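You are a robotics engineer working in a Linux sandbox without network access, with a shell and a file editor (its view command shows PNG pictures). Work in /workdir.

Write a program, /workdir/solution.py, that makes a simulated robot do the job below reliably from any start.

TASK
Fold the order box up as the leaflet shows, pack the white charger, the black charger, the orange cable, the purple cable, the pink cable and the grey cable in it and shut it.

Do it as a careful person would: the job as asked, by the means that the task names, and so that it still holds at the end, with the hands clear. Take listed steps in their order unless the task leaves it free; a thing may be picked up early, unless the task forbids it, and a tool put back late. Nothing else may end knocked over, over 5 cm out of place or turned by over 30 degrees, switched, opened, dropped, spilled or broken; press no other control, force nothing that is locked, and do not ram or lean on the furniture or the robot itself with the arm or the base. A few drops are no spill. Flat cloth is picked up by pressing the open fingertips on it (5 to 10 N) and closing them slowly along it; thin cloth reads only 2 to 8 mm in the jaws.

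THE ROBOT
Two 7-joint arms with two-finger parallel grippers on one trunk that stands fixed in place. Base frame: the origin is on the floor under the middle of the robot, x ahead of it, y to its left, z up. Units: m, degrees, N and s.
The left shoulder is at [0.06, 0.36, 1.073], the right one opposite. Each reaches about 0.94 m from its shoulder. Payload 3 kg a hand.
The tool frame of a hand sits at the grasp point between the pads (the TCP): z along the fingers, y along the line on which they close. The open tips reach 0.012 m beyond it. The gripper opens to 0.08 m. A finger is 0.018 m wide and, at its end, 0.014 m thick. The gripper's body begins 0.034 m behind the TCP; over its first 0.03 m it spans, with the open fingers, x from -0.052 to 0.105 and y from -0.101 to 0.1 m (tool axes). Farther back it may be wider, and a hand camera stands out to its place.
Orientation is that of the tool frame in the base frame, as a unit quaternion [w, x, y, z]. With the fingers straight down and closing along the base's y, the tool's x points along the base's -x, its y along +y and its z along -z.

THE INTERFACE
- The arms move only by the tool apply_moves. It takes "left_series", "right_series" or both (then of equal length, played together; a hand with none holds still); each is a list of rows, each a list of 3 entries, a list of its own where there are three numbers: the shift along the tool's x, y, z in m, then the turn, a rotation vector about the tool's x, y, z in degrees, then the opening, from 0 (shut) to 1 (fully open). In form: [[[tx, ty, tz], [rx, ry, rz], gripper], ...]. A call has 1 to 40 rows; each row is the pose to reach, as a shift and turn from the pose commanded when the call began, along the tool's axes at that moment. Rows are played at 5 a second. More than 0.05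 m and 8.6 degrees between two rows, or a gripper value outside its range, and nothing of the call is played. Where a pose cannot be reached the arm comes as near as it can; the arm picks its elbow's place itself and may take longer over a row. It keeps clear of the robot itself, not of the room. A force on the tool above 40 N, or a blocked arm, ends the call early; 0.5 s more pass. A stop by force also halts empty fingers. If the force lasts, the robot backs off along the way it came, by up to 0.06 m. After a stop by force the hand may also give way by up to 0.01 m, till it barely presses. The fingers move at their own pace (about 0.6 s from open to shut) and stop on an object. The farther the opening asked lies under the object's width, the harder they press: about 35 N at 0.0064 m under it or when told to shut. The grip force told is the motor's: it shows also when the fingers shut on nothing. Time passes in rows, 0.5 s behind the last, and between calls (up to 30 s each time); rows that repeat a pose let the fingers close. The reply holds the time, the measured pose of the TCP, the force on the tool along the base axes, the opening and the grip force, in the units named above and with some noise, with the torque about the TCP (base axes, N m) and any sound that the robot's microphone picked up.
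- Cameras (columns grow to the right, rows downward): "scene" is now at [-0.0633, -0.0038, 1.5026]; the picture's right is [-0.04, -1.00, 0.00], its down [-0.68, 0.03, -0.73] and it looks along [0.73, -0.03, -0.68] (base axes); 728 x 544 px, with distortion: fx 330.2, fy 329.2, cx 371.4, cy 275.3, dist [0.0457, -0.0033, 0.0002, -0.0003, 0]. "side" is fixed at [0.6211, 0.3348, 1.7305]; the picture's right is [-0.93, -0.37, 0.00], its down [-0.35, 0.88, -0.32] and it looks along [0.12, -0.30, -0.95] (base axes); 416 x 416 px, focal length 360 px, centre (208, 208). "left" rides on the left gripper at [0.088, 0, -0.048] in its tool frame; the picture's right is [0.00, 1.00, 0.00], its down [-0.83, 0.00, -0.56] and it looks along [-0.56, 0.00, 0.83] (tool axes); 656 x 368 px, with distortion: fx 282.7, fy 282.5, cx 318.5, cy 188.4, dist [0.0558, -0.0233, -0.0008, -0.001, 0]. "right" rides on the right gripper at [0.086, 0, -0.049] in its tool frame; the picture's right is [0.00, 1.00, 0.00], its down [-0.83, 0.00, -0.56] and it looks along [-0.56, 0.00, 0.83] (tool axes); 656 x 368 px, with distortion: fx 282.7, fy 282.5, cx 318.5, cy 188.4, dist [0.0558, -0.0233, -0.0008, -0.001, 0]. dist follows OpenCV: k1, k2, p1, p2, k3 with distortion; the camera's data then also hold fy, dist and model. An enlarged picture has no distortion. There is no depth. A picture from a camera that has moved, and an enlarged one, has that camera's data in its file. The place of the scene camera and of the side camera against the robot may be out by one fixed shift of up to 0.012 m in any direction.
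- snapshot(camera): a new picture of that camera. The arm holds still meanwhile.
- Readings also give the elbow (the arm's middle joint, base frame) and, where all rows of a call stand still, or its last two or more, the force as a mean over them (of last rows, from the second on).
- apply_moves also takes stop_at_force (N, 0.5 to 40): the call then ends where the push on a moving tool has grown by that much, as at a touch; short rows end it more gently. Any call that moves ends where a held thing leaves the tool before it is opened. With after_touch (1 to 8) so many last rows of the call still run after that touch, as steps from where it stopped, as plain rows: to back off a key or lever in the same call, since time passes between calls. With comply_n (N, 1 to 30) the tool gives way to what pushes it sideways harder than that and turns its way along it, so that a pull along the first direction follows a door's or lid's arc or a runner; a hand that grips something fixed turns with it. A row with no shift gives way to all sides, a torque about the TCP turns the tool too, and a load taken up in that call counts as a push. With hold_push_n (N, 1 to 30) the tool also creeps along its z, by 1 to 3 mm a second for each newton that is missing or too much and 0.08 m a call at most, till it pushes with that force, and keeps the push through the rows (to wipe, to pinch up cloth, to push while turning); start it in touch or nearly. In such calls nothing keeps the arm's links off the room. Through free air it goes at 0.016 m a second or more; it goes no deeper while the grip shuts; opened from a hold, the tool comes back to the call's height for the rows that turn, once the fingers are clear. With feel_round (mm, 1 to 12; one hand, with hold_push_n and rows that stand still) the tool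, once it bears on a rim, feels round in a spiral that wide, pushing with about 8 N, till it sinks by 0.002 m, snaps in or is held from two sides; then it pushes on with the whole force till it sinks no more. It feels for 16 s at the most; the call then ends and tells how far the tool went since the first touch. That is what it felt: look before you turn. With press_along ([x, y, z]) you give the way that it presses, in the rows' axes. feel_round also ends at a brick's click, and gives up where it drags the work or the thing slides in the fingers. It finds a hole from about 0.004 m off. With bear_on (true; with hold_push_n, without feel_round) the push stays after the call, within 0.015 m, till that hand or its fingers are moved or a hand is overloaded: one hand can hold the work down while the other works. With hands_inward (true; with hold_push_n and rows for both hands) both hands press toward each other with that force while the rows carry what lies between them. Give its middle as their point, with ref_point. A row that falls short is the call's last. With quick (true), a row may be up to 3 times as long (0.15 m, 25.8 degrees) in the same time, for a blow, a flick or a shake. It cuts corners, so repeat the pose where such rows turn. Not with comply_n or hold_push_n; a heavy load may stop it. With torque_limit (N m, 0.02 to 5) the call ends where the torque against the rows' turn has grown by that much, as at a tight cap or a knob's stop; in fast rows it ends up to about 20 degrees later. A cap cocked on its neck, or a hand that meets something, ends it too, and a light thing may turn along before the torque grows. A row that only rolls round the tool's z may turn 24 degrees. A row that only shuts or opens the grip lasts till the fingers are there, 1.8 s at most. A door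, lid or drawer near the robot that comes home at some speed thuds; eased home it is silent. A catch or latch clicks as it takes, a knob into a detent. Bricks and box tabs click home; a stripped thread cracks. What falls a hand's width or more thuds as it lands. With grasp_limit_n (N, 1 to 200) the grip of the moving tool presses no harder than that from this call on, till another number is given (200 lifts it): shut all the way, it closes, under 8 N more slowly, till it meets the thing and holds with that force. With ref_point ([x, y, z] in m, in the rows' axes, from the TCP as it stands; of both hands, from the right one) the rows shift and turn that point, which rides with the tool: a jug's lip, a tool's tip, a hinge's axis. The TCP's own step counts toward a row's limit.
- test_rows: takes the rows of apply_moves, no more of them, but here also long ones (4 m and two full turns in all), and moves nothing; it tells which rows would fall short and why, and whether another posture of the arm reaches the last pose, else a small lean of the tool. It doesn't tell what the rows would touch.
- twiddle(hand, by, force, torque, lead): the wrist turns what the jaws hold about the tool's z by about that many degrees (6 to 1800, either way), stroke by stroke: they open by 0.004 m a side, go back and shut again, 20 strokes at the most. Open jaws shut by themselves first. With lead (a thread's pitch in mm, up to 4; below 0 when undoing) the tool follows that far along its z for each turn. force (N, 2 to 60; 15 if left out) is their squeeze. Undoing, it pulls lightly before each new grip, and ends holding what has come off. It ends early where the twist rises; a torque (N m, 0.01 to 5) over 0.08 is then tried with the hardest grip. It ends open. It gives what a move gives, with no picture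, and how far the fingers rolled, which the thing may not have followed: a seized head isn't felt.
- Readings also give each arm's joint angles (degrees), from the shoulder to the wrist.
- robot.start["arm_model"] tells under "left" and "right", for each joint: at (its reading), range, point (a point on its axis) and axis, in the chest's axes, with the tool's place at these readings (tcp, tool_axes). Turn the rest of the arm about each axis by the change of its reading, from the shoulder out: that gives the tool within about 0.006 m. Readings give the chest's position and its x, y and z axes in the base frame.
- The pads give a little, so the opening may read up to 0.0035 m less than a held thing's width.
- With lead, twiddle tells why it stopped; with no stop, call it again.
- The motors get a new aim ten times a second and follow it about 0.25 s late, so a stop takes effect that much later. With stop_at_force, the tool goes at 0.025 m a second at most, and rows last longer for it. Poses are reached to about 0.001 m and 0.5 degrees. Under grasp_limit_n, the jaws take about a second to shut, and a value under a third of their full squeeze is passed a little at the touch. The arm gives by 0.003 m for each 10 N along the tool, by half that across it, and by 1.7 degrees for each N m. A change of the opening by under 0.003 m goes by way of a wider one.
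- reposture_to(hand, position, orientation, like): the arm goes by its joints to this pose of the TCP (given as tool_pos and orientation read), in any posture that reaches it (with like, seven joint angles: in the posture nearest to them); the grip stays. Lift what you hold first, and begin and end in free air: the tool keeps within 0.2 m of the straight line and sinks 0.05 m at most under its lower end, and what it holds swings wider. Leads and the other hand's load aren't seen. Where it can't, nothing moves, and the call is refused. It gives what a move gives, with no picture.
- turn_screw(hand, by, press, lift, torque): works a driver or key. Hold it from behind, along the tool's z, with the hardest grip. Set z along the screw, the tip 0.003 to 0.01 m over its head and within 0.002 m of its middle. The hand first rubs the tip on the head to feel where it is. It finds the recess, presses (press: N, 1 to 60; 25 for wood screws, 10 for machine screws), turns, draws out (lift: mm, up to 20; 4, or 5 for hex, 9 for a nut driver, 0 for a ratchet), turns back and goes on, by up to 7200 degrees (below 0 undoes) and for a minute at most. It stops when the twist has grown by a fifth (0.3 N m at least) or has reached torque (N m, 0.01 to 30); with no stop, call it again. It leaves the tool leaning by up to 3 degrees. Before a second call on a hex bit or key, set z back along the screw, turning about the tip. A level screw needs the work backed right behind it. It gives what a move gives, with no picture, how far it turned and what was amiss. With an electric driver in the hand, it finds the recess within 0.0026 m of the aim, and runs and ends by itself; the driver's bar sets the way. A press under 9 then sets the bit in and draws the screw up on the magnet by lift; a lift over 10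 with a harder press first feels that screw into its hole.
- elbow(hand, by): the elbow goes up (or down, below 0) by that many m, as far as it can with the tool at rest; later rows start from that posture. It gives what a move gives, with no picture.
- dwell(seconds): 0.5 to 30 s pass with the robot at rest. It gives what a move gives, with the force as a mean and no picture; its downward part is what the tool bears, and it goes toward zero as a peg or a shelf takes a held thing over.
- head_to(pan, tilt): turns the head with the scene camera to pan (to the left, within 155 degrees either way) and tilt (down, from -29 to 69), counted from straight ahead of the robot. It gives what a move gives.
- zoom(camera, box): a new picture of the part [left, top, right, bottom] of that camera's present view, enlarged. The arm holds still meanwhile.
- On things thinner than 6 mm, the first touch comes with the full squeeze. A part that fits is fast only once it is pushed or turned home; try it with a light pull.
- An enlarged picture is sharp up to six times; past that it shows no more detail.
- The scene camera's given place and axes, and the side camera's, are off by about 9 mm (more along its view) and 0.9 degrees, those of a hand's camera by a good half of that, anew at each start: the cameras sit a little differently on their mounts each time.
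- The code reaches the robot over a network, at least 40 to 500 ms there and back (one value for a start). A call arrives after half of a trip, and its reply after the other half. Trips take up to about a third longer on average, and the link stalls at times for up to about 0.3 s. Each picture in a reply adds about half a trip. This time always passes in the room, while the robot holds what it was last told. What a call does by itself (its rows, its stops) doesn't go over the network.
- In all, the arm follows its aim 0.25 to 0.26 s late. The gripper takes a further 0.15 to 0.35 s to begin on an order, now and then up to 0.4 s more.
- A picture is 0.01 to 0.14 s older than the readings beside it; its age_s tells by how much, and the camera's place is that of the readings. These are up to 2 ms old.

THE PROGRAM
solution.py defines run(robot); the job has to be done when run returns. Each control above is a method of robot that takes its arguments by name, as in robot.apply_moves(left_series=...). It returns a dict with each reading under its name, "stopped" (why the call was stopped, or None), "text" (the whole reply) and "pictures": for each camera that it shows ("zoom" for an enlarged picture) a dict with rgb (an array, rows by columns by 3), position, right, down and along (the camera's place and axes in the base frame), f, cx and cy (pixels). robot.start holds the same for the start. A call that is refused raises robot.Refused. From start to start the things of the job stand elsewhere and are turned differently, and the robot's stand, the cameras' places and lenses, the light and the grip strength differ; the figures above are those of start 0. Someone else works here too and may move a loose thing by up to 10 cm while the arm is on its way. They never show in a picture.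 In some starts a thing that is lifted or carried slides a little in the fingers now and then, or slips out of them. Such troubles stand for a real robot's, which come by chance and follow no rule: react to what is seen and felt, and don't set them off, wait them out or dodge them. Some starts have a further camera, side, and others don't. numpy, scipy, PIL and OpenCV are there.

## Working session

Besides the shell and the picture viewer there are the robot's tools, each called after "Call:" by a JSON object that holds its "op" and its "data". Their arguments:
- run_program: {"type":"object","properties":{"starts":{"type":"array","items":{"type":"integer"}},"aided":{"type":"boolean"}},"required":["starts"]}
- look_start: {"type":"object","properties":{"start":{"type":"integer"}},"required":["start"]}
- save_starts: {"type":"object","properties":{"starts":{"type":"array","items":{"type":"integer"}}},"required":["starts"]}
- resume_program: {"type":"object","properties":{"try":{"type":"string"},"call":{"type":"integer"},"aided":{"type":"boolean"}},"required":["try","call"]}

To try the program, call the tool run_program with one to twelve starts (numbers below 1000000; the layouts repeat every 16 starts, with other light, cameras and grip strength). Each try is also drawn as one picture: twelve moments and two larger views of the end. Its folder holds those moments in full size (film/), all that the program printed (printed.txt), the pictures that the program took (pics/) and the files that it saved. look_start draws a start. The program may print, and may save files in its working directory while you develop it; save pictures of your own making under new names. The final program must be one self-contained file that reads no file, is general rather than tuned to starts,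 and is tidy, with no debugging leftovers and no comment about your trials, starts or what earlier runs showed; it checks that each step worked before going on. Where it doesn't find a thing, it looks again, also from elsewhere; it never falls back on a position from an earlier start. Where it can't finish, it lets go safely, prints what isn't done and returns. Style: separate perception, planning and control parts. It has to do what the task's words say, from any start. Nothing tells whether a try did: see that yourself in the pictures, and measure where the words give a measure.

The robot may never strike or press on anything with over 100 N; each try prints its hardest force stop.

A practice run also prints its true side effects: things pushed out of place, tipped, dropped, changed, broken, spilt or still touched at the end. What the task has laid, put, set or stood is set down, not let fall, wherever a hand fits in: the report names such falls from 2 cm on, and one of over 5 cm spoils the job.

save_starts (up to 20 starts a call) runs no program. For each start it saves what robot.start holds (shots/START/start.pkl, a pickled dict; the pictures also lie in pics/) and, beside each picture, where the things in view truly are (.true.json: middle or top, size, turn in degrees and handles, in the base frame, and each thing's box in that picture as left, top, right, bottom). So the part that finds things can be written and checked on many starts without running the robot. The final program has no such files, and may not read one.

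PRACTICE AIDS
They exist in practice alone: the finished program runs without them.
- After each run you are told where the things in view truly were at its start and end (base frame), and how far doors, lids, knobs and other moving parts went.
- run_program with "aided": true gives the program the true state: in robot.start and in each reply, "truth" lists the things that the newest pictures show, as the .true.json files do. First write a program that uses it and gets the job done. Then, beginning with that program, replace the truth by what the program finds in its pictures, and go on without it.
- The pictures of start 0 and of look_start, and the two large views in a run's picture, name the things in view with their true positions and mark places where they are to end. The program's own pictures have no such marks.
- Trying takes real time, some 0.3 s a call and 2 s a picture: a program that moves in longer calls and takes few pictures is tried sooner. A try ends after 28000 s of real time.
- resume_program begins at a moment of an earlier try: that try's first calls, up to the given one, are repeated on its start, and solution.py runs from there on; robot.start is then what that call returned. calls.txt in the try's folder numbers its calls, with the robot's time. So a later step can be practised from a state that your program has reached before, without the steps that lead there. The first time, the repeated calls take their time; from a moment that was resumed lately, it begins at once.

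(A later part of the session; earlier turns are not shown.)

View /workdir/pics/a.png

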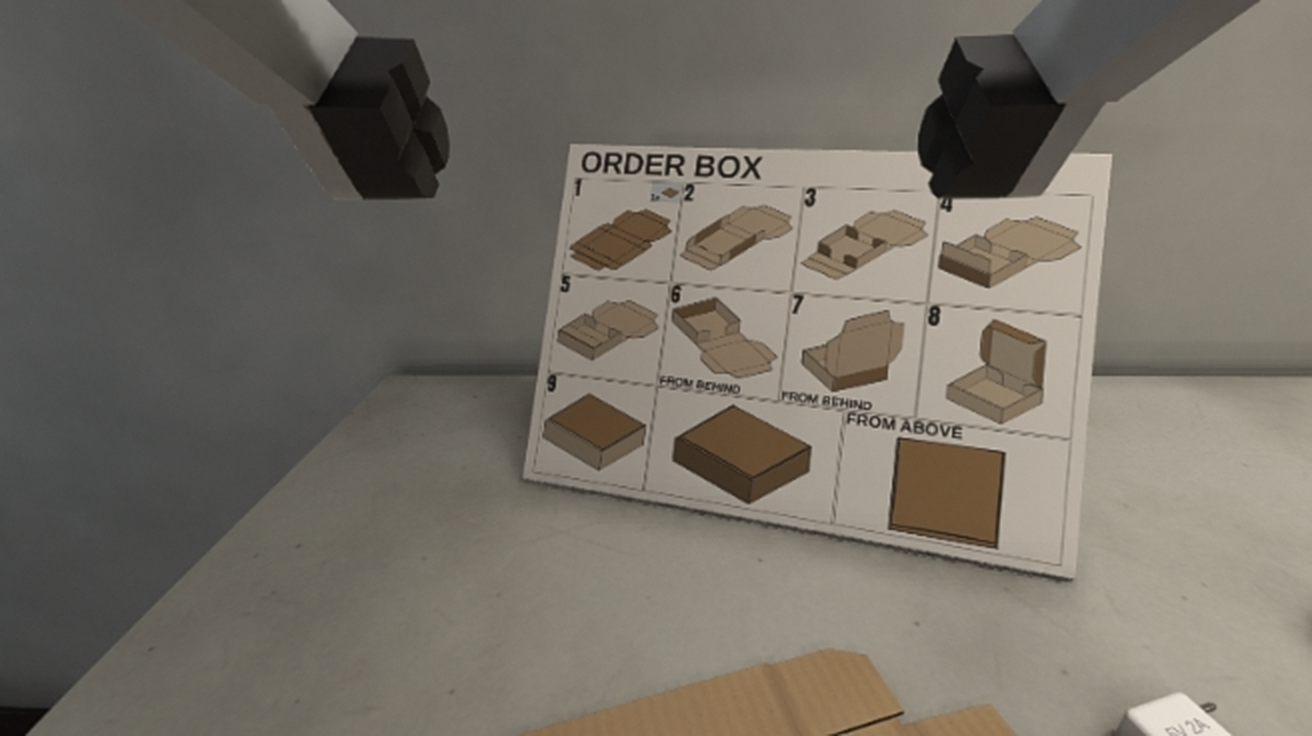

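View /workdir/runs/002_start0/pics/004_zoom.png

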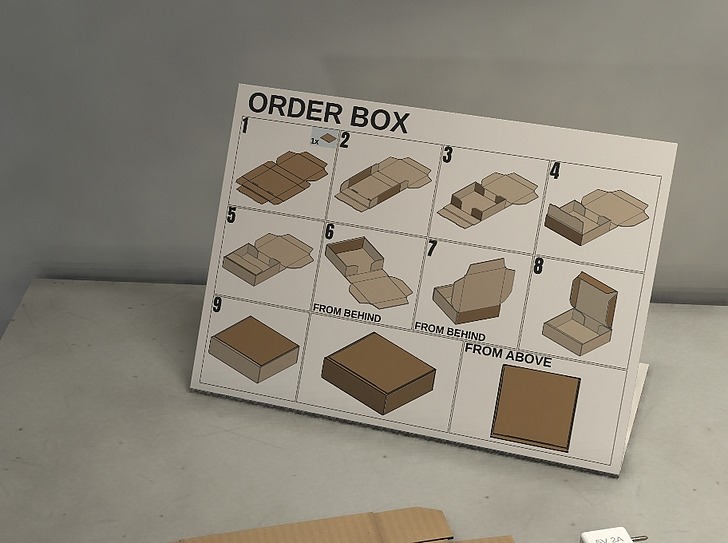

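View /workdir/runs/002_start0/pics/006_zoom.png

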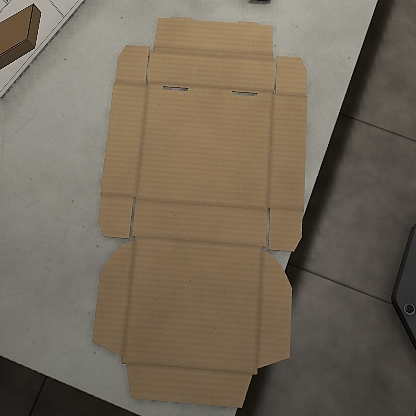

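```bash
cd /workdir && cat > solution.py <<'EOF'
import numpy as np, pickle
from scipy.spatial.transform import Rotation as Ro
def q(R):
    x=Ro.from_matrix(R).as_quat(); return [float(x[3]),float(x[0]),float(x[1]),float(x[2])]
def run(robot):
    r=robot.reposture_to(hand='left',position=[0.45,0.45,1.1],orientation=[0,0,1,0])
    r=robot.head_to(pan=5,tilt=32)
    s=173.5/728
    for b in ([225,110,440,225],[430,140,670,275],[205,205,430,330],[410,230,650,370],[195,295,460,430],[430,335,630,470]):
        r=robot.zoom(camera='scene',box=[288+b[0]*s,200+b[1]*s,288+b[2]*s,200+b[3]*s])
    R0=np.diag([-1.,1,-1])
    R=Ro.from_euler('z',17,degrees=True).as_matrix()@R0@Ro.from_euler('y',34,degrees=True).as_matrix()
    allt={}
    for c in ([0.71,0.04],[0.697,0.087],[0.665,0.194],[0.63,0.31]):
        cam=np.array([c[0],c[1],1.0])
        p=cam-R@np.array([0.088,0,-0.048])
        r=robot.reposture_to(hand='left',position=p.tolist(),orientation=q(R))
        r=robot.snapshot(camera='left')
        for t in r['truth']: allt[t['name']]=t
    for t in allt.values(): print(t)
    # look at leaflet close
    r=robot.reposture_to(hand='left',position=[0.88,0.05,0.98],orientation=[0.2588,0,0.9659,0])
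    r=robot.snapshot(camera='left')
    # look at gripper
    r=robot.reposture_to(hand='left',position=[0.55,0.0,1.1],orientation=q(R0))
    r=robot.reposture_to(hand='right',position=[0.55,-0.3,1.2],orientation=q(Ro.from_euler('z',90,degrees=True).as_matrix()@R0@Ro.from_euler('y',-56,degrees=True).as_matrix()))
    r=robot.snapshot(camera='right')
    r=robot.zoom(camera='right',box=[218,128,418,248])
    r=robot.reposture_to(hand='left',position=[0.55,0.0,1.1],orientation=q(Ro.from_euler('z',-90,degrees=True).as_matrix()@R0))
    r=robot.snapshot(camera='right')
    r=robot.zoom(camera='right',box=[218,128,418,248])
    r=robot.apply_moves(left_series=[[[0,0,0],[0,0,0],0]])
    print(r['text'], r['pictures'].keys(), r.keys())
    r=robot.snapshot(camera='right')
    r=robot.zoom(camera='right',box=[218,128,418,248])
EOF
```

```text
(no output)
```

Call:
{"op": "run_program", "data": {"starts": [0], "aided": true}}

```text
start 0: the program crashed; ended at 4 s after 9 calls; force stops 0; side effects: none; picture: runs/003_start0/film.png
truly, at the start (base frame, m): order box middle [0.697, 0.087, 0.741], turned 17.0 degrees; white charger middle [0.812, -0.158, 0.752], turned -73.0 degrees; order box inside top [0.697, 0.089, 0.743], turned 17.0 degrees; black charger middle [0.664, -0.298, 0.752], turned -172.0 degrees; orange cable middle [0.587, -0.272, 0.749], turned -72.0 degrees; purple cable middle [0.751, -0.308, 0.749], turned 64.0 degrees; pink cable middle [0.883, -0.32, 0.749], turned 123.0 degrees; grey cable middle [0.719, -0.163, 0.749], turned -174.0 degrees; order box left back ear middle [0.553, 0.16, 0.741], turned to 0.0 degrees (shut 90.0, open 0.0); order box left side middle [0.586, 0.054, 0.741], turned to 0.0 degrees (shut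 90.0, open 0.0); order box back wall middle [0.665, 0.194, 0.741], turned to -0.0 degrees (shut 90.0, open 0.0); order box left lid wing middle [0.531, 0.268, 0.741], turned to 0.0 degrees (shut 90.0, open 0.0); order box left front ear middle [0.618, -0.054, 0.741], turned to -0.0 degrees (shut 90.0, open 0.0); order box lid middle [0.634, 0.296, 0.741], turned to 0.0 degrees (shut 90.0, open 0.0); order box front wall middle [0.73, -0.02, 0.741], turned to -0.0 degrees (shut 90.0, open 0.0); order box wall top middle [0.738, -0.047, 0.741], turned to -0.0 degrees (shut 90.0, open 0.0)
truly, at the end (base frame, m): order box middle [0.697, 0.087, 0.741], turned 17.0 degrees; white charger middle [0.812, -0.158, 0.752], turned -73.0 degrees; order box inside top [0.697, 0.089, 0.743], turned 17.0 degrees; black charger middle [0.664, -0.298, 0.752], turned -172.0 degrees; orange cable middle [0.587, -0.272, 0.749], turned -72.0 degrees; purple cable middle [0.751, -0.308, 0.749], turned 64.0 degrees; pink cable middle [0.883, -0.32, 0.749], turned 123.0 degrees; grey cable middle [0.719, -0.163, 0.749], turned -174.0 degrees; order box lid flap middle [0.604, 0.394, 0.741], turned to 0.0 degrees (shut 90.0, open 0.0); order box left front ear middle [0.618, -0.054, 0.741], turned to -0.0 degrees (shut 90.0, open 0.0); order box left lid wing middle [0.531, 0.268, 0.741], turned to 0.0 degrees (shut 90.0, open 0.0); order box lid middle [0.634, 0.296, 0.741], turned to 0.0 degrees (shut 90.0, open 0.0)
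truly, parts that move: order box left back ear turns from 90 (shut) to 0 (open) degrees: 0 at the start, 0 to 0 on the way, 0 at the end; order box left side turns from 90 (shut) to 0 (open) degrees: 0 at the start, 0 to 0 on the way, 0 at the end; order box back wall turns from 90 (shut) to 0 (open) degrees: -0 at the start, -0 to -0 on the way, -0 at the end; order box left lid wing turns from 90 (shut) to 0 (open) degrees: 0 at the start, 0 to 0 on the way, 0 at the end; order box left front ear turns from 90 (shut) to 0 (open) degrees: -0 at the start, -0 to -0 on the way, -0 at the end; order box lid turns from 90 (shut) to 0 (open) degrees: 0 at the start, 0 to 0 on the way, 0 at the end; order box front wall turns from 90 (shut) to 0 (open) degrees: -0 at the start, -0 to -0 on the way, -0 at the end; order box wall top turns from 90 (shut) to 0 (open) degrees: -0 at the start, -0 to -0 on the way, -0 at the end
Traceback (most recent call last):
  File "solution.py", line 17, in run
    r=robot.reposture_to(hand='left',position=p.tolist(),orientation=q(R))
Refused: it found no way there; nothing moved
```

```bash
cd /workdir && mkdir -p dev && cat > dev/mont.py <<'EOF'
import sys
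from PIL import Image
def mont(files,out,cols=2,scale=1.0):
    ims=[Image.open(f).convert('RGB') for f in files]
    w=max(i.width for i in ims);h=max(i.height for i in ims)
    rows=(len(ims)+cols-1)//cols
    W=Image.new('RGB',(w*cols,h*rows))
    for k,i in enumerate(ims): W.paste(i,(w*(k%cols),h*(k//cols)))
    if scale!=1: W=W.resize((int(W.width*scale),int(W.height*scale)),Image.LANCZOS)
    W.save(out)
if __name__=='__main__':
    mont(sys.argv[4:],sys.argv[1],int(sys.argv[2]),float(sys.argv[3]))
EOF
python3 dev/mont.py pics/a.png 2 1 runs/003_start0/pics/00[3-8]_zoom.png
```

```text
(no output)
```

View /workdir/pics/a.png

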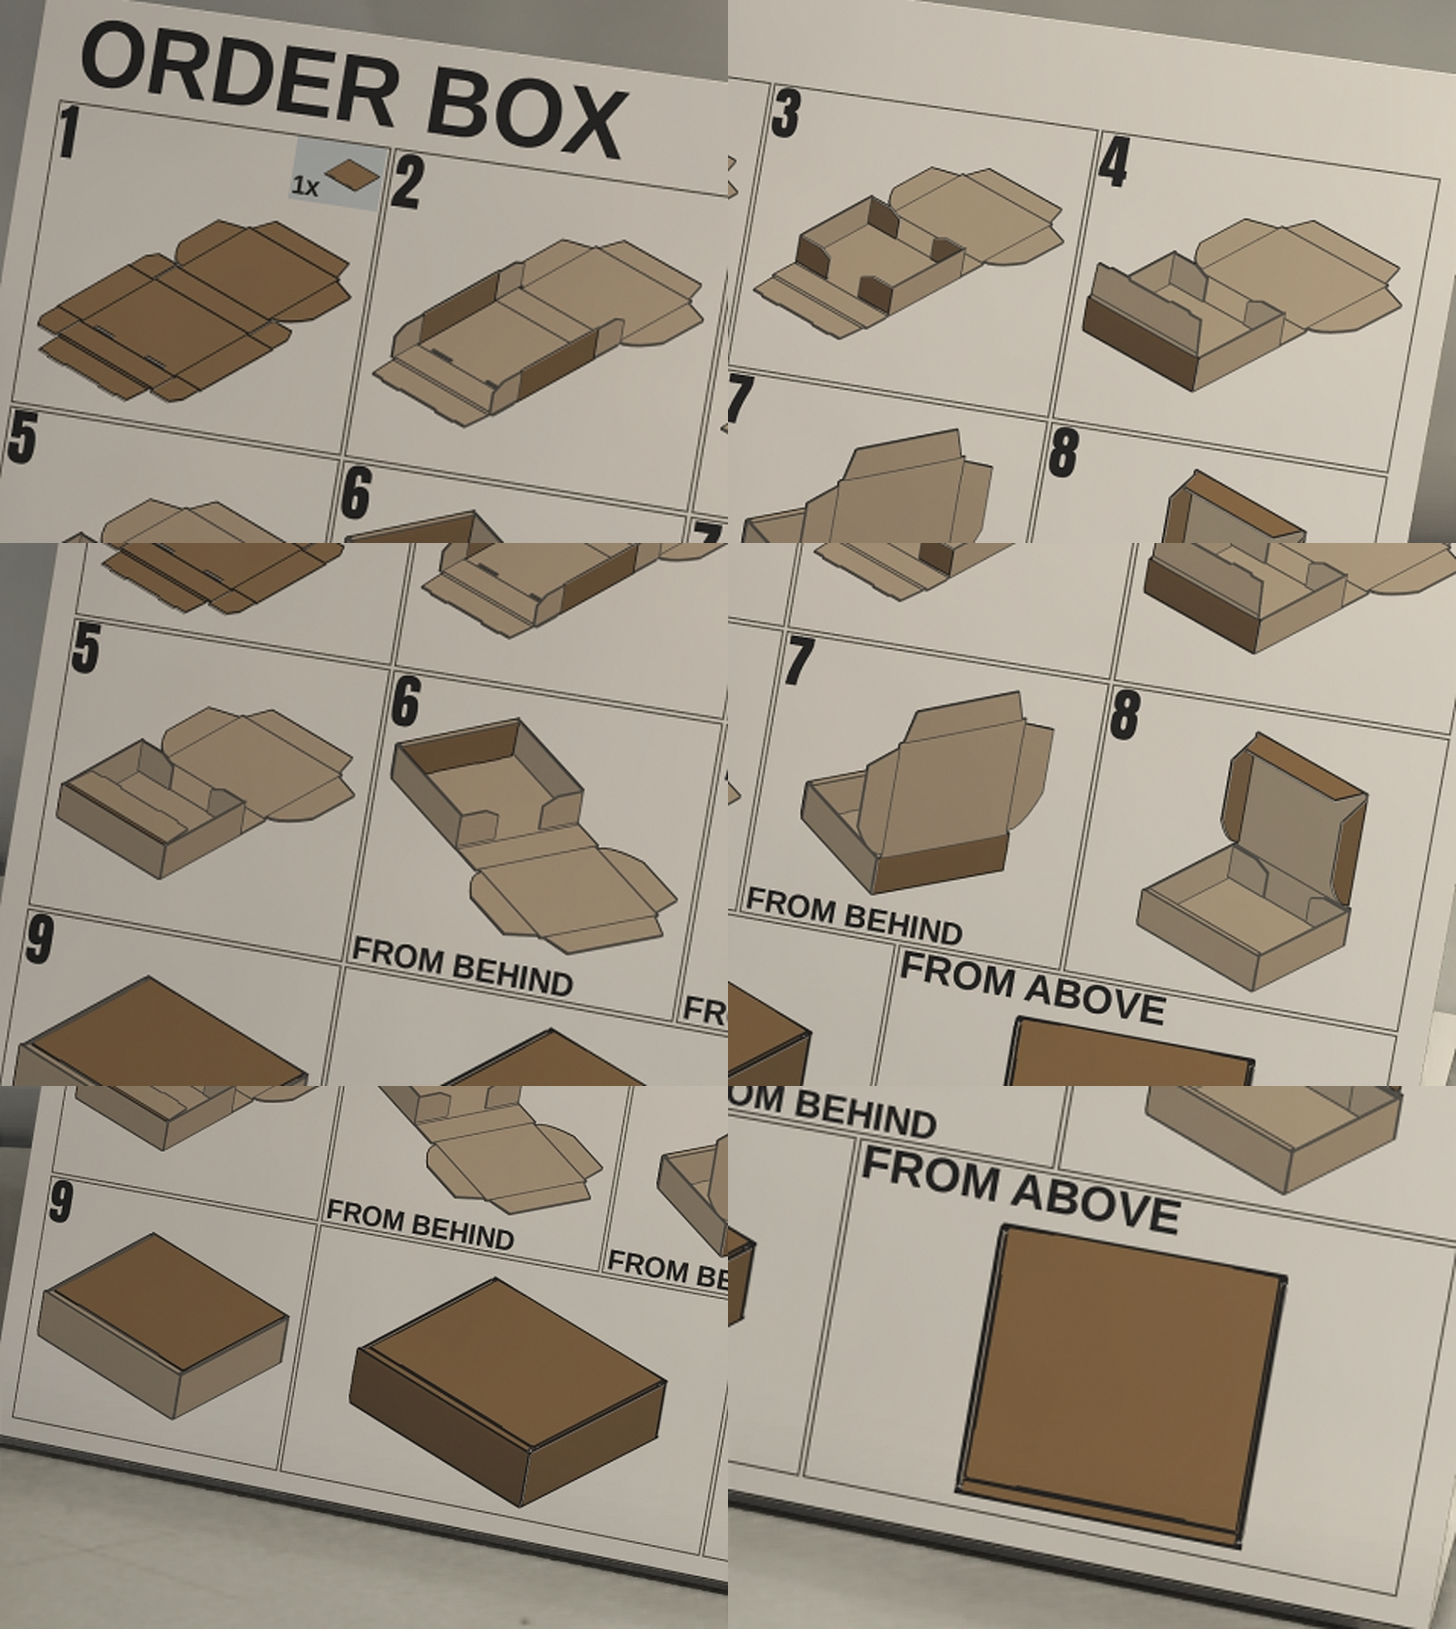

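```bash
cd /workdir && cat > dev/kin.py <<'EOF'
import numpy as np, pickle
from scipy.spatial.transform import Rotation as Ro
def rot(axis,deg):
    a=np.asarray(axis,float); a=a/np.linalg.norm(a); t=np.radians(deg)
    K=np.array([[0,-a[2],a[1]],[a[2],0,-a[0]],[-a[1],a[0],0]])
    return np.eye(3)+np.sin(t)*K+(1-np.cos(t))*K@K
class Arm:
    def __init__(s,start,hand):
        m=start['arm_model'][hand]
        s.at=np.array(m['at']); s.rng=np.array(m['range']); c=np.array(start['chest position'])
        s.pt=np.array(m['point'])+c; s.ax=np.array(m['axis']); s.tcp=np.array(m['tcp'])+c; s.R=np.array(m['tool_axes']).T
    def fk(s,q):
        R=np.eye(3);t=np.zeros(3);P=[];A=[]
        for i in range(7):
            p=R@s.pt[i]+t;a=R@s.ax[i];P.append(p);A.append(a)
            Q=rot(a,q[i]-s.at[i]);R=Q@R;t=Q@(t-p)+p
        return R@s.tcp+t,R@s.R,np.array(P),np.array(A)
    def ik(s,p,R,q0=None,it=80):
        q=np.array(s.at if q0 is None else q0,float)
        for k in range(it):
            pp,RR,P,A=s.fk(q)
            e=np.r_[p-pp,0.3*Ro.from_matrix(R@RR.T).as_rotvec()]
            if np.linalg.norm(e)<2e-4: break
            J=np.vstack([np.cross(A,pp-P).T,0.3*A.T])
            mid=s.rng.mean(1);half=(s.rng[:,1]-s.rng[:,0])/2
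            w=np.clip(1-(np.abs(q-mid)/half)**8,0.02,1)
            dq=w*((J).T@np.linalg.solve((J*w)@J.T+1e-4*np.eye(6),e))
            dq=np.degrees(dq); dq*=min(1,15/np.abs(dq).max())
            q=np.clip(q+dq,s.rng[:,0],s.rng[:,1])
        return q,np.linalg.norm(e)
if __name__=='__main__':
    np.set_printoptions(precision=3,suppress=True,linewidth=200)
    d=pickle.load(open('shots/0/start.pkl','rb'))
    R0=np.diag([-1.,1,-1])
    for h in('left','right'):
        a=Arm(d,h)
        for y in (0.45,0.3,0.15,0,-0.15,-0.3,-0.45):
            out=[]
            for z in (0.76,0.86,0.96):
                best=0
                for x in np.arange(0.4,1.0,0.01):
                    q,e=a.ik(np.array([x,y,z]),R0)
                    if e<1e-3: best=x
                out.append(round(best,2))
            print(h,y,out)
EOF
python3 dev/kin.py
```

```text
left 0.45 [np.float64(0.85), np.float64(0.86), np.float64(0.85)]
left 0.3 [np.float64(0.85), np.float64(0.86), np.float64(0.86)]
left 0.15 [np.float64(0.83), np.float64(0.84), np.float64(0.83)]
left 0 [np.float64(0.77), np.float64(0.78), np.float64(0.77)]
left -0.15 [np.float64(0.67), np.float64(0.68), np.float64(0.67)]
left -0.3 [np.float64(0.51), np.float64(0.52), np.float64(0.51)]
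left -0.45 [0, 0, 0]
right 0.45 [0, 0, 0]
right 0.3 [np.float64(0.51), np.float64(0.52), np.float64(0.51)]
right 0.15 [np.float64(0.67), np.float64(0.68), np.float64(0.67)]
right 0 [np.float64(0.77), np.float64(0.78), np.float64(0.77)]
right -0.15 [np.float64(0.83), np.float64(0.84), np.float64(0.83)]
right -0.3 [np.float64(0.85), np.float64(0.86), np.float64(0.86)]
right -0.45 [np.float64(0.85), np.float64(0.86), np.float64(0.85)]
```

```bash
cd /workdir && cat > dev/lib0.py <<'EOF'
import numpy as np, pickle
from scipy.spatial.transform import Rotation as Ro
np.set_printoptions(precision=4,suppress=True,linewidth=200)
def quat(R):
    x=Ro.from_matrix(R).as_quat(); return [float(x[3]),float(x[0]),float(x[1]),float(x[2])]
def mat(q): return Ro.from_quat([q[1],q[2],q[3],q[0]]).as_matrix()
def rx(d): return Ro.from_euler('x',d,degrees=True).as_matrix()
def ry(d): return Ro.from_euler('y',d,degrees=True).as_matrix()
def rz(d): return Ro.from_euler('z',d,degrees=True).as_matrix()
R0=np.diag([-1.,1,-1])
class Bot:
    def __init__(s,robot):
        s.r=robot; s.last=robot.start; s.cmd={}; s.T={}
        for h in('left','right'): s.sync(h); 
        s.g={h:min(1,robot.start[h+'_finger_gap']/0.08) for h in('left','right')}
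        s.note(robot.start)
    def note(s,r):
        if 'left_tool_pos' in r: s.last=r
        for t in r.get('truth') or []: s.T[t['name'].replace('order box ','')]=t
        return r
    def sync(s,h):
        s.cmd[h]=(np.array(s.last[h+'_tool_pos']),mat(s.last[h+'_orientation']))
    def repo(s,h,p,R,**k):
        r=s.note(s.r.reposture_to(hand=h,position=[float(v) for v in p],orientation=quat(R),**k)); s.cmd[h]=(np.array(p,float),R); return r
    def move(s,left=None,right=None,step=0.03,ang=7,**kw):
        W={h:w for h,w in(('left',left),('right',right)) if w}
        n=len(next(iter(W.values())))
        cur={h:(*s.cmd[h],s.g[h]) for h in W}; rows={h:[] for h in W}
        for i in range(n):
            tg={};m=1
            for h in W:
                p,R,g=W[h][i]; c=cur[h]
                p=c[0] if p is None else np.array(p,float); R=c[1] if R is None else R; g=c[2] if g is None else g
                rv=Ro.from_matrix(c[1].T@R).as_rotvec()
                m=max(m,int(np.ceil(np.linalg.norm(p-c[0])/step)),int(np.ceil(np.degrees(np.linalg.norm(rv))/ang)))
                tg[h]=(p,R,g,rv)
            for h in W:
                c=cur[h];p,R,g,rv=tg[h]
                for k in range(1,m+1):
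                    u=k/m; rows[h].append((c[0]+(p-c[0])*u,c[1]@Ro.from_rotvec(rv*u).as_matrix(),c[2]+(g-c[2])*u))
                cur[h]=(p,R,g)
        N=len(next(iter(rows.values())))
        for a in range(0,N,40):
            args={}
            for h in W:
                p0,Rc=s.cmd[h]
                args[h+'_series']=[[(Rc.T@(p-p0)).tolist(),np.degrees(Ro.from_matrix(Rc.T@R).as_rotvec()).tolist(),float(np.clip(g,0,1))] for p,R,g in rows[h][a:a+40]]
            r=s.note(s.r.apply_moves(**args,**kw))
            for h in W:
                p,R,g=rows[h][a:a+40][-1]; s.cmd[h]=(p,R); s.g[h]=g
            extra=[l for l in r['text'].split('\n') if not l.startswith(('left_','right_','chest','head','time'))]
            if extra: print('   txt:',extra)
            if r['stopped']:
                print('   STOP',r['stopped'])
                for h in W: s.sync(h)
                break
        return r
    def snap(s,c): return s.note(s.r.snapshot(camera=c))
    def zoom(s,c,b): return s.note(s.r.zoom(camera=c,box=[float(v) for v in b]))
EOF
cat > dev/e1.py <<'EOF'
def run(robot):
    b=Bot(robot)
    b.move(left=[([0.5,0.2,1.05],rz(-60)@R0,1)])
    R=rz(17-180)@R0@ry(34)
    b.move(left=[([0.6,0.2,1.05],rz(-120)@R0@ry(15),1)])
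    for c in ([0.72,0.0],[0.697,0.087],[0.665,0.194],[0.63,0.31]):
        cam=np.array([c[0],c[1],1.0])
        p=cam-R@np.array([0.088,0,-0.048])
        r=b.move(left=[(p,R,1)])
        print(p,r['left_tool_pos'],r['left_joint angles'],r['pictures'].keys())
        b.snap('left')
    for t in b.T.values(): print(t)
    b.move(left=[([0.6,0.2,1.1],rz(-90)@R0,1),([0.5,0.0,1.1],rz(-90)@R0,1)])
    b.move(right=[([0.5,-0.35,1.15],rz(90)@R0,1),([0.5,-0.2,1.146],rz(90)@R0@ry(-56),1)])
    for yaw in(-90,0):
      for g in (1,0):
        r=b.move(left=[([0.5,0.0,1.1],rz(yaw)@R0,g)]*4)
        print(r['text'])
        b.snap('right')
        b.zoom('right',[238,133,398,223])
EOF
cat dev/lib0.py dev/e1.py > solution.py
```

```text
(no output)
```

Call:
{"op": "run_program", "data": {"starts": [0], "aided": true}}

```text
start 0: the program ran to its end; ended at 34 s after 24 calls; force stops 0; side effects: none; picture: runs/004_start0/film.png
truly, at the start (base frame, m): order box middle [0.697, 0.087, 0.741], turned 17.0 degrees; white charger middle [0.812, -0.158, 0.752], turned -73.0 degrees; order box inside top [0.697, 0.089, 0.743], turned 17.0 degrees; black charger middle [0.664, -0.298, 0.752], turned -172.0 degrees; orange cable middle [0.587, -0.272, 0.749], turned -72.0 degrees; purple cable middle [0.751, -0.308, 0.749], turned 64.0 degrees; pink cable middle [0.883, -0.32, 0.749], turned 123.0 degrees; grey cable middle [0.719, -0.163, 0.749], turned -174.0 degrees; order box left back ear middle [0.553, 0.16, 0.741], turned to 0.0 degrees (shut 90.0, open 0.0); order box left side middle [0.586, 0.054, 0.741], turned to 0.0 degrees (shut 90.0, open 0.0); order box back wall middle [0.665, 0.194, 0.741], turned to -0.0 degrees (shut 90.0,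 open 0.0); order box left lid wing middle [0.531, 0.268, 0.741], turned to 0.0 degrees (shut 90.0, open 0.0); order box left front ear middle [0.618, -0.054, 0.741], turned to -0.0 degrees (shut 90.0, open 0.0); order box lid middle [0.634, 0.296, 0.741], turned to 0.0 degrees (shut 90.0, open 0.0); order box front wall middle [0.73, -0.02, 0.741], turned to -0.0 degrees (shut 90.0, open 0.0); order box wall top middle [0.738, -0.047, 0.741], turned to -0.0 degrees (shut 90.0, open 0.0)
truly, at the end (base frame, m): order box middle [0.697, 0.087, 0.741], turned 17.0 degrees; white charger middle [0.812, -0.158, 0.752], turned -73.0 degrees; order box inside top [0.697, 0.089, 0.743], turned 17.0 degrees; black charger middle [0.664, -0.298, 0.752], turned -172.0 degrees; orange cable middle [0.587, -0.272, 0.749], turned -72.0 degrees; purple cable middle [0.751, -0.308, 0.749], turned 64.0 degrees; pink cable middle [0.883, -0.32, 0.749], turned 123.0 degrees; grey cable middle [0.719, -0.163, 0.749], turned -174.0 degrees; order box left side middle [0.586, 0.054, 0.741], turned to 0.0 degrees (shut 90.0, open 0.0); order box left front ear middle [0.618, -0.054, 0.741], turned to -0.0 degrees (shut 90.0, open 0.0); order box left back ear middle [0.553, 0.16, 0.741], turned to 0.0 degrees (shut 90.0, open 0.0); order box front wall middle [0.73, -0.02, 0.741], turned to -0.0 degrees (shut 90.0, open 0.0); order box wall top middle [0.738, -0.047, 0.741], turned to -0.0 degrees (shut 90.0, open 0.0); order box back wall middle [0.665, 0.194, 0.741], turned to -0.0 degrees (shut 90.0, open 0.0); order box inner wall middle [0.746, -0.073, 0.741], turned to -0.0 degrees (shut 90.0, open 0.0); order box left lid wing middle [0.531, 0.268, 0.741], turned to 0.0 degrees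 (shut 90.0, open 0.0)
truly, parts that move: order box left back ear turns from 90 (shut) to 0 (open) degrees: 0 at the start, 0 to 0 on the way, 0 at the end; order box left side turns from 90 (shut) to 0 (open) degrees: 0 at the start, 0 to 0 on the way, 0 at the end; order box back wall turns from 90 (shut) to 0 (open) degrees: -0 at the start, -0 to -0 on the way, -0 at the end; order box left lid wing turns from 90 (shut) to 0 (open) degrees: 0 at the start, 0 to 0 on the way, 0 at the end; order box left front ear turns from 90 (shut) to 0 (open) degrees: -0 at the start, -0 to -0 on the way, -0 at the end; order box lid turns from 90 (shut) to 0 (open) degrees: 0 at the start, 0 to 0 on the way, 0 at the end; order box front wall turns from 90 (shut) to 0 (open) degrees: -0 at the start, -0 to -0 on the way, -0 at the end; order box wall top turns from 90 (shut) to 0 (open) degrees: -0 at the start, -0 to -0 on the way, -0 at the end
4]
left_elbow: [0.1335, 0.3028, 1.3839]
right_tool_pos: [0.4993, -0.2003, 1.1464]
right_orientation: [0.331, -0.625, 0.625, 0.33]
right_force: [0.0, -0.9, -0.6]
right_mean force: [-0.1, -0.11, -0.21]
right_ft_torque: [0.05, -0.04, 0.01]
right_finger_gap: 0.0799
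right_grip_force: 0.1
right_joint angles: [34.2, -21.3, -29.1, 137.2, 51.3, 65.2, -108.1]
right_elbow: [0.0426, -0.4207, 1.3922]
left joints allow a turn about the tool's z of: [150.0, -170.0]
chest position: [0.0001, 0.0, 1.0729]
chest axes: [[1.0, 0.0, 0.0], [0.0, 1.0, 0.0], [0.0, 0.0, 1.0]]
head pan, tilt: [-2.2, 43.2]
   txt: ["left joints allow a turn about the tool's z of: [240.0, -80.0]"]
time_s: 31.7
left_tool_pos: [0.5006, 0.0007, 1.1004]
left_orientation: [0.002, 0.0, 1.0, 0.002]
left_force: [0.9, -0.2, 0.4]
left_mean force: [0.02, 0.07, 0.21]
left_ft_torque: [0.05, -0.01, -0.01]
left_finger_gap: 0.0801
left_grip_force: 0.2
left_joint angles: [35.1, 2.4, 4.3, 111.2, -0.5, 66.3, 39.6]
left_elbow: [0.1347, 0.2981, 1.3849]
right_tool_pos: [0.4993, -0.2002, 1.1464]
right_orientation: [0.331, -0.625, 0.625, 0.33]
right_force: [0.4, -1.3, -0.6]
right_mean force: [0.08, -0.05, 0.06]
right_ft_torque: [0.02, -0.02, 0.0]
right_finger_gap: 0.0799
right_grip_force: 0.0
right_joint angles: [34.2, -21.3, -29.1, 137.2, 51.3, 65.2, -108.1]
right_elbow: [0.0426, -0.4207, 1.3922]
left joints allow a turn about the tool's z of: [240.0, -80.0]
chest position: [0.0001, 0.0, 1.0729]
chest axes: [[1.0, 0.0, 0.0], [0.0, 1.0, 0.0], [0.0, 0.0, 1.0]]
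head pan, tilt: [-2.2, 43.2]
   txt: ["left joints allow a turn about the tool's z of: [240.0, -80.0]"]
time_s: 34.1
left_tool_pos: [0.5006, 0.0007, 1.1004]
left_orientation: [0.002, 0.0, 1.0, 0.002]
left_force: [-0.5, 0.3, 0.5]
left_mean force: [-0.18, 0.14, 0.01]
left_ft_torque: [0.02, 0.01, -0.04]
left_finger_gap: 0.0
left_grip_force: 26.9
left_joint angles: [35.1, 2.4, 4.3, 111.2, -0.5, 66.3, 39.6]
left_elbow: [0.1347, 0.2981, 1.3849]
right_tool_pos: [0.4993, -0.2002, 1.1464]
right_orientation: [0.331, -0.625, 0.625, 0.33]
right_force: [0.5, 0.9, 0.7]
right_mean force: [0.08, -0.09, 0.17]
right_ft_torque: [-0.01, 0.02, 0.0]
right_finger_gap: 0.0799
right_grip_force: 0.0
right_joint angles: [34.2, -21.3, -29.1, 137.2, 51.3, 65.2, -108.1]
right_elbow: [0.0426, -0.4207, 1.3922]
left joints allow a turn about the tool's z of: [240.0, -80.0]
chest position: [0.0001, 0.0, 1.0729]
chest axes: [[1.0, 0.0, 0.0], [0.0, 1.0, 0.0], [0.0, 0.0, 1.0]]
head pan, tilt: [-2.2, 43.2]
```

```bash
cd /workdir && grep -E "^\{|^\[" runs/004_start0/printed.txt | grep -v -E "cable|charger"; ls runs/004_start0/pics/*.png; python3 dev/mont.py pics/a.png 2 1 runs/004_start0/pics/0[12]?_right.png runs/004_start0/pics/*_zoom.png;  python3 dev/mont.py pics/b.png 2 1 $(ls runs/004_start0/pics/*_left.png | tail -4)
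```

```text
[ 0.6759 -0.0135  0.911 ] [0.6757, -0.0127, 0.9109] [33.2, 33.8, 0.7, 100.0, -51.2, 34.1, -88.7] dict_keys([])
[0.6529 0.0735 0.911 ] [0.6527, 0.074, 0.911] [31.5, 24.6, -5.2, 115.4, -56.8, 24.9, -86.2] dict_keys([])
[0.6209 0.1805 0.911 ] [0.6206, 0.1799, 0.9117] [27.1, 15.6, -11.3, 129.5, -68.1, 16.4, -82.5] dict_keys([])
[0.5859 0.2965 0.911 ] [0.5857, 0.296, 0.9116] [20.6, 9.2, -19.5, 138.5, -86.9, 7.3, -76.1] dict_keys([])
{'name': 'order box', 'centre': [0.697, 0.087, 0.741], 'size': [0.183, 0.173, 0.003], 'yaw': 17.0, 'tilt': 0, 'foot_top_z': [0.74, 0.743]}
{'name': 'order box inside', 'top': [0.697, 0.089, 0.743], 'size': [0.156, 0.136], 'yaw': 17.0}
{'name': 'order box left back ear', 'centre': [0.553, 0.16, 0.741], 'handles': [[0.557, 0.183, 0.741]], 'moves': 'turns', 'axis': [0.96, 0.29, 0.0], 'pivot': [0.561, 0.133, 0.741], 'now': 0.0, 'shut_open': [90.0, 0.0]}
{'name': 'order box left side', 'centre': [0.586, 0.054, 0.741], 'moves': 'turns', 'axis': [-0.29, 0.96, 0.0], 'pivot': [0.61, 0.061, 0.741], 'now': 0.0, 'shut_open': [90.0, 0.0]}
{'name': 'order box back wall', 'centre': [0.665, 0.194, 0.741], 'moves': 'turns', 'axis': [0.96, 0.29, 0.0], 'pivot': [0.672, 0.17, 0.741], 'now': -0.0, 'shut_open': [90.0, 0.0]}
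{'name': 'order box left lid wing', 'centre': [0.531, 0.268, 0.741], 'handles': [[0.514, 0.275, 0.741]], 'moves': 'turns', 'axis': [-0.29, 0.96, 0.0], 'pivot': [0.551, 0.271, 0.741], 'now': 0.0, 'shut_open': [90.0, 0.0]}
{'name': 'order box left front ear', 'centre': [0.618, -0.054, 0.741], 'handles': [[0.635, -0.073, 0.741]], 'moves': 'turns', 'axis': [-0.96, -0.29, 0.0], 'pivot': [0.609, -0.026, 0.741], 'now': -0.0, 'shut_open': [90.0, 0.0]}
{'name': 'order box lid', 'centre': [0.634, 0.296, 0.741], 'moves': 'turns', 'axis': [0.96, 0.29, 0.0], 'pivot': [0.658, 0.218, 0.741], 'now': 0.0, 'shut_open': [90.0, 0.0]}
{'name': 'order box front wall', 'centre': [0.73, -0.02, 0.741], 'moves': 'turns', 'axis': [-0.96, -0.29, 0.0], 'pivot': [0.722, 0.005, 0.741], 'now': -0.0, 'shut_open': [90.0, 0.0]}
{'name': 'order box wall top', 'centre': [0.738, -0.047, 0.741], 'moves': 'turns', 'axis': [-0.96, -0.29, 0.0], 'pivot': [0.737, -0.043, 0.741], 'now': -0.0, 'shut_open': [90.0, 0.0]}
{'name': 'order box lid flap', 'centre': [0.604, 0.394, 0.741], 'handles': [[0.6, 0.407, 0.741]], 'moves': 'turns', 'axis': [0.96, 0.29, 0.0], 'pivot': [0.61, 0.374, 0.741], 'now': 0.0, 'shut_open': [90.0, 0.0]}
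{'name': 'order box right lid wing', 'centre': [0.735, 0.33, 0.741], 'handles': [[0.745, 0.346, 0.741]], 'moves': 'turns', 'axis': [0.29, -0.96, 0.0], 'pivot': [0.717, 0.322, 0.741], 'now': 0.0, 'shut_open': [90.0, 0.0]}
{'name': 'order box right back ear', 'centre': [0.776, 0.228, 0.741], 'handles': [[0.766, 0.247, 0.741]], 'moves': 'turns', 'axis': [0.96, 0.29, 0.0], 'pivot': [0.785, 0.201, 0.741], 'now': 0.0, 'shut_open': [90.0, 0.0]}
{'name': 'order box inner wall', 'centre': [0.746, -0.073, 0.741], 'handles': [[0.751, -0.089, 0.741]], 'moves': 'turns', 'axis': [-0.96, -0.29, 0.0], 'pivot': [0.739, -0.05, 0.741], 'now': -0.0, 'shut_open': [90.0, 0.0]}
{'name': 'order box right front ear', 'centre': [0.841, 0.014, 0.741], 'handles': [[0.844, -0.009, 0.741]], 'moves': 'turns', 'axis': [-0.96, -0.29, 0.0], 'pivot': [0.834, 0.042, 0.741], 'now': -0.0, 'shut_open': [90.0, 0.0]}
{'name': 'order box right side', 'centre': [0.809, 0.121, 0.741], 'moves': 'turns', 'axis': [0.29, -0.96, 0.0], 'pivot': [0.785, 0.114, 0.741], 'now': 0.0, 'shut_open': [90.0, 0.0]}
runs/004_start0/pics/000_left.png
runs/004_start0/pics/000_right.png
runs/004_start0/pics/000_scene.png
runs/004_start0/pics/000_side.png
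runs/004_start0/pics/005_left.png
runs/004_start0/pics/007_left.png
runs/004_start0/pics/009_left.png
runs/004_start0/pics/012_left.png
runs/004_start0/pics/018_right.png
runs/004_start0/pics/019_zoom.png
runs/004_start0/pics/021_right.png
runs/004_start0/pics/022_zoom.png
runs/004_start0/pics/025_right.png
runs/004_start0/pics/026_zoom.png
runs/004_start0/pics/028_right.png
runs/004_start0/pics/029_zoom.png
```

View /workdir/pics/a.png

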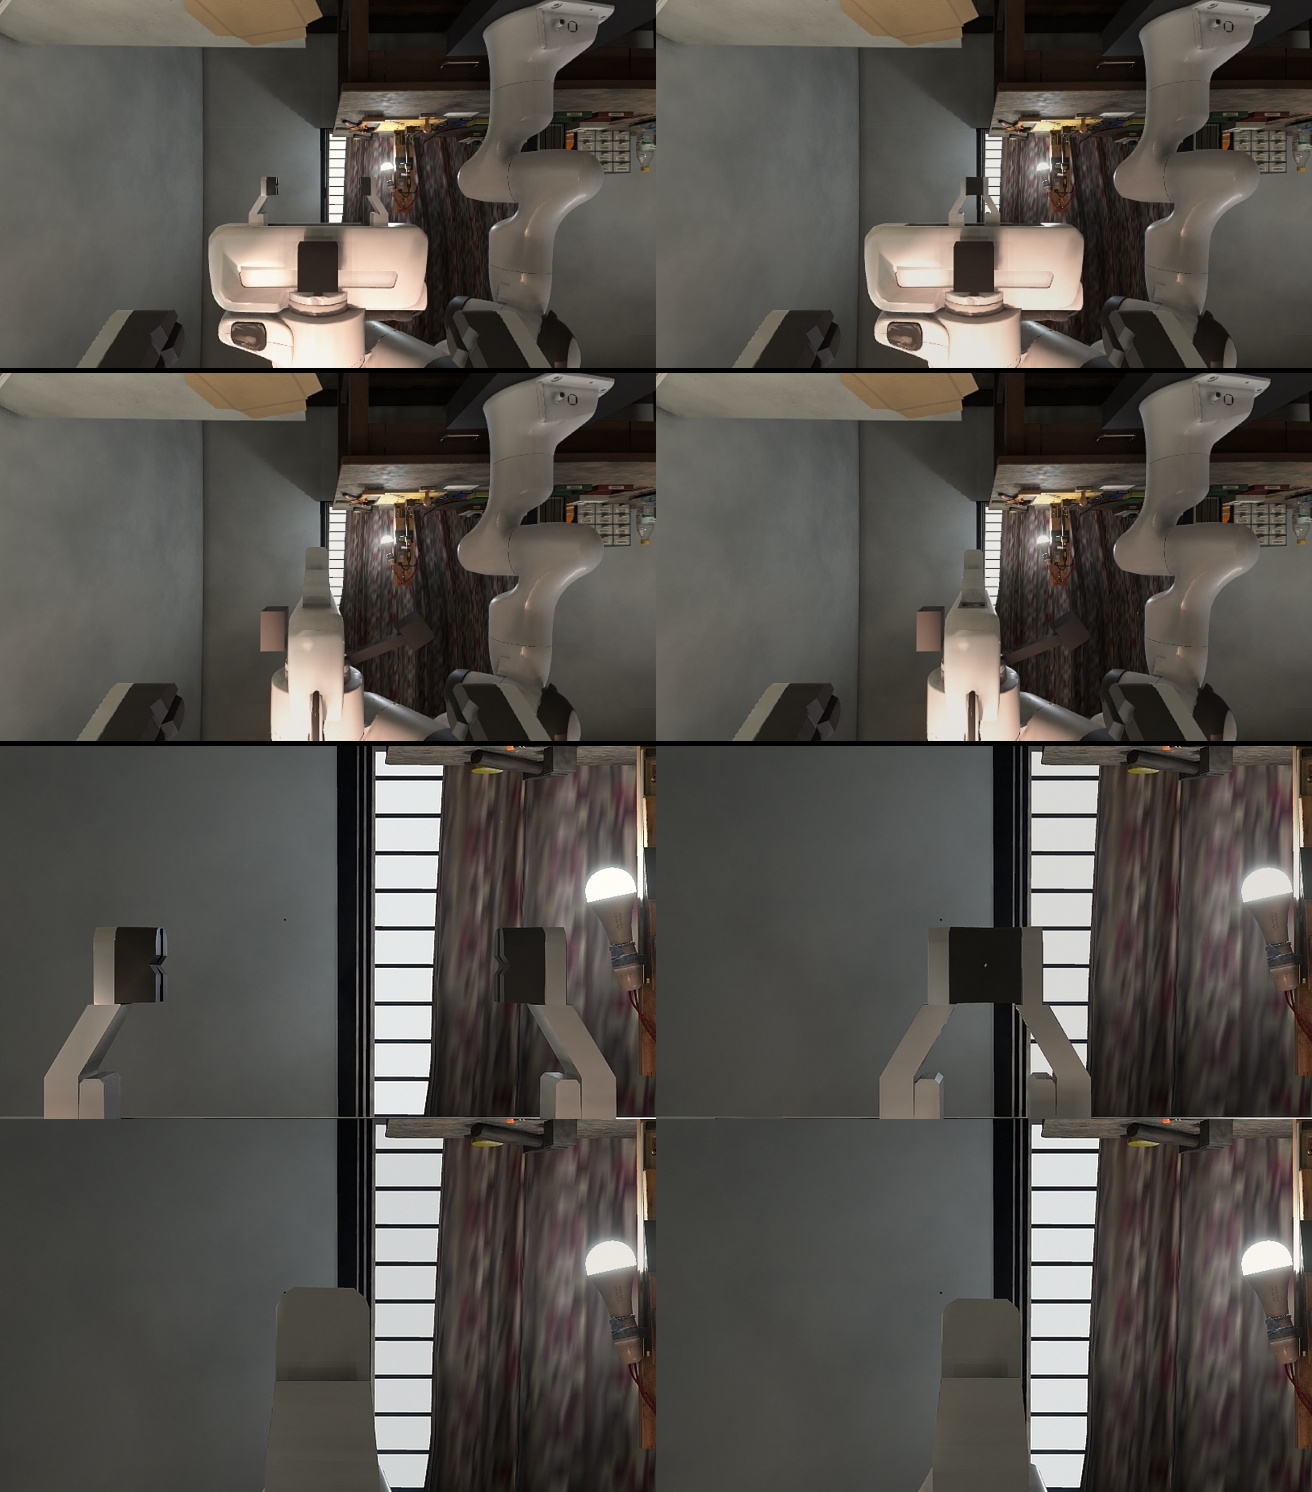

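View /workdir/pics/b.png

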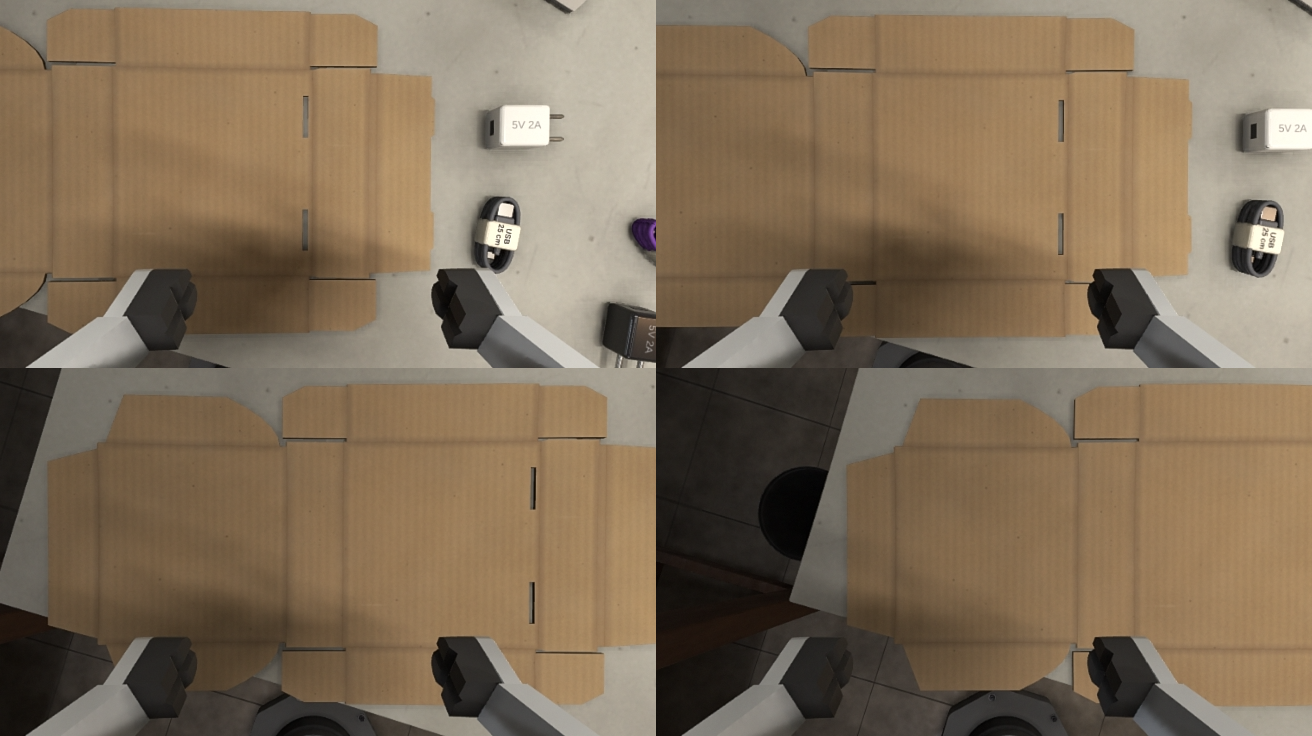

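```bash
cd /workdir && cat > dev/vis.py <<'EOF'
import numpy as np, json, cv2
def load(f):
    c=json.load(open(f+'.json')); c={k:(np.array(v) if isinstance(v,list) else v) for k,v in c.items()}
    c['rgb']=cv2.imread(f+'.png')[:,:,::-1].copy(); return c
def proj(c,P):
    d=np.asarray(P)-c['position']; z=d@c['along']; x=d@c['right']/z; y=d@c['down']/z
    if 'dist' in c:
        k1,k2,p1,p2,k3=c['dist']; r=x*x+y*y; s=1+k1*r+k2*r*r+k3*r**3
        x,y=x*s+2*p1*x*y+p2*(r+2*x*x),y*s+p1*(r+2*y*y)+2*p2*x*y
    return np.stack([c['f']*x+c['cx'],c.get('fy',c['f'])*y+c['cy']],-1)
def ortho(c,o,ex,ey,xr,yr,res):
    X,Y=np.meshgrid(np.arange(*xr,res),np.arange(*yr,res))
    P=o+X[...,None]*ex+Y[...,None]*ey
    uv=proj(c,P).astype(np.float32)-0.5
    return cv2.remap(c['rgb'],uv[...,0],uv[...,1],cv2.INTER_CUBIC)
EOF
cat > dev/t.py <<'EOF'
import sys; sys.path.insert(0,'dev')
from vis import *
import glob
# fit local coordinates from all truth
acc={}
for i in range(16):
    T={}
    for f in glob.glob(f'shots/{i}/pics/*.true.json'):
        for t in json.load(open(f))['things']: T[t['name']]=t
    c=np.array(T['order box']['centre'])
    far=[T[n]['centre'] for n in('order box lid flap','order box lid','order box back wall') if n in T][0]
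    d=np.array(far)-c; ey=d/np.linalg.norm(d); ex=np.array([ey[1],-ey[0],0])
    for n,t in T.items():
        if 'pivot' in t:
            for k in('pivot','centre'):
                p=np.array(t[k])-c; acc.setdefault((n,k),[]).append([p@ex,p@ey])
for k in sorted(acc): print(k,np.round(np.mean(acc[k],0)*1000,1),len(acc[k]))
a=np.radians(16.9); ex=np.array([np.cos(a),np.sin(a),0]); ey=np.array([-np.sin(a),np.cos(a),0])
o=np.array([0.697,0.0875,0.743])
ims=[]
for f in('007','009'):
    im=ortho(load(f'runs/004_start0/pics/{f}_left'),o,ey,ex,(-0.21,0.36),(-0.03,0.16),0.0003333)
    for v in range(-200,360,10):
        x=int((v+210)*3); cv2.line(im,(x,0),(x,im.shape[0] if v%50==0 else 10),(0,0,255),1)
        if v%50==0: cv2.putText(im,str(v),(x+2,25),0,0.5,(0,0,255))
    for v in range(-30,160,10):
        y=int((v+30)*3); cv2.line(im,(0,y),(im.shape[1] if v%50==0 else 10,y),(0,0,255),1)
    ims.append(im)
cv2.imwrite('pics/a.png',np.vstack(ims)[:,:,::-1])
EOF
python3 dev/t.py
```

```text
('order box back wall', 'centre') [  0.  111.7] 16
('order box back wall', 'pivot') [-0.1 86.7] 16
('order box front wall', 'centre') [-1.000e-01 -1.119e+02] 13
('order box front wall', 'pivot') [ -0.1 -86.6] 13
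('order box inner wall', 'centre') [  -0.4 -168.4] 7
('order box inner wall', 'pivot') [  -0.6 -143.5] 7
('order box left back ear', 'centre') [-116.5  111.3] 16
('order box left back ear', 'pivot') [-117.1   83.4] 16
('order box left front ear', 'centre') [-116.7 -112.4] 13
('order box left front ear', 'pivot') [-117.3  -83.1] 13
('order box left lid wing', 'centre') [-106.4  221.6] 14
('order box left lid wing', 'pivot') [-86.8 218.5] 14
('order box left side', 'centre') [-1.167e+02  1.000e-01] 16
('order box left side', 'pivot') [-91.4   0. ] 16
('order box lid', 'centre') [ -0.  218.4] 10
('order box lid', 'pivot') [ -0.  136.7] 10
('order box lid flap', 'centre') [  0.  320.4] 2
('order box lid flap', 'pivot') [2.000e-01 2.999e+02] 2
('order box right back ear', 'centre') [116.5 111.3] 4
('order box right back ear', 'pivot') [117.4  83.2] 4
('order box right lid wing', 'centre') [106.4 221.6] 3
('order box right lid wing', 'pivot') [ 87.3 218.5] 3
('order box right side', 'centre') [116.7   0. ] 3
('order box right side', 'pivot') [91.7  0.1] 3
('order box wall top', 'centre') [-1.000e-01 -1.403e+02] 11
('order box wall top', 'pivot') [ 1.000e-01 -1.365e+02] 11
```

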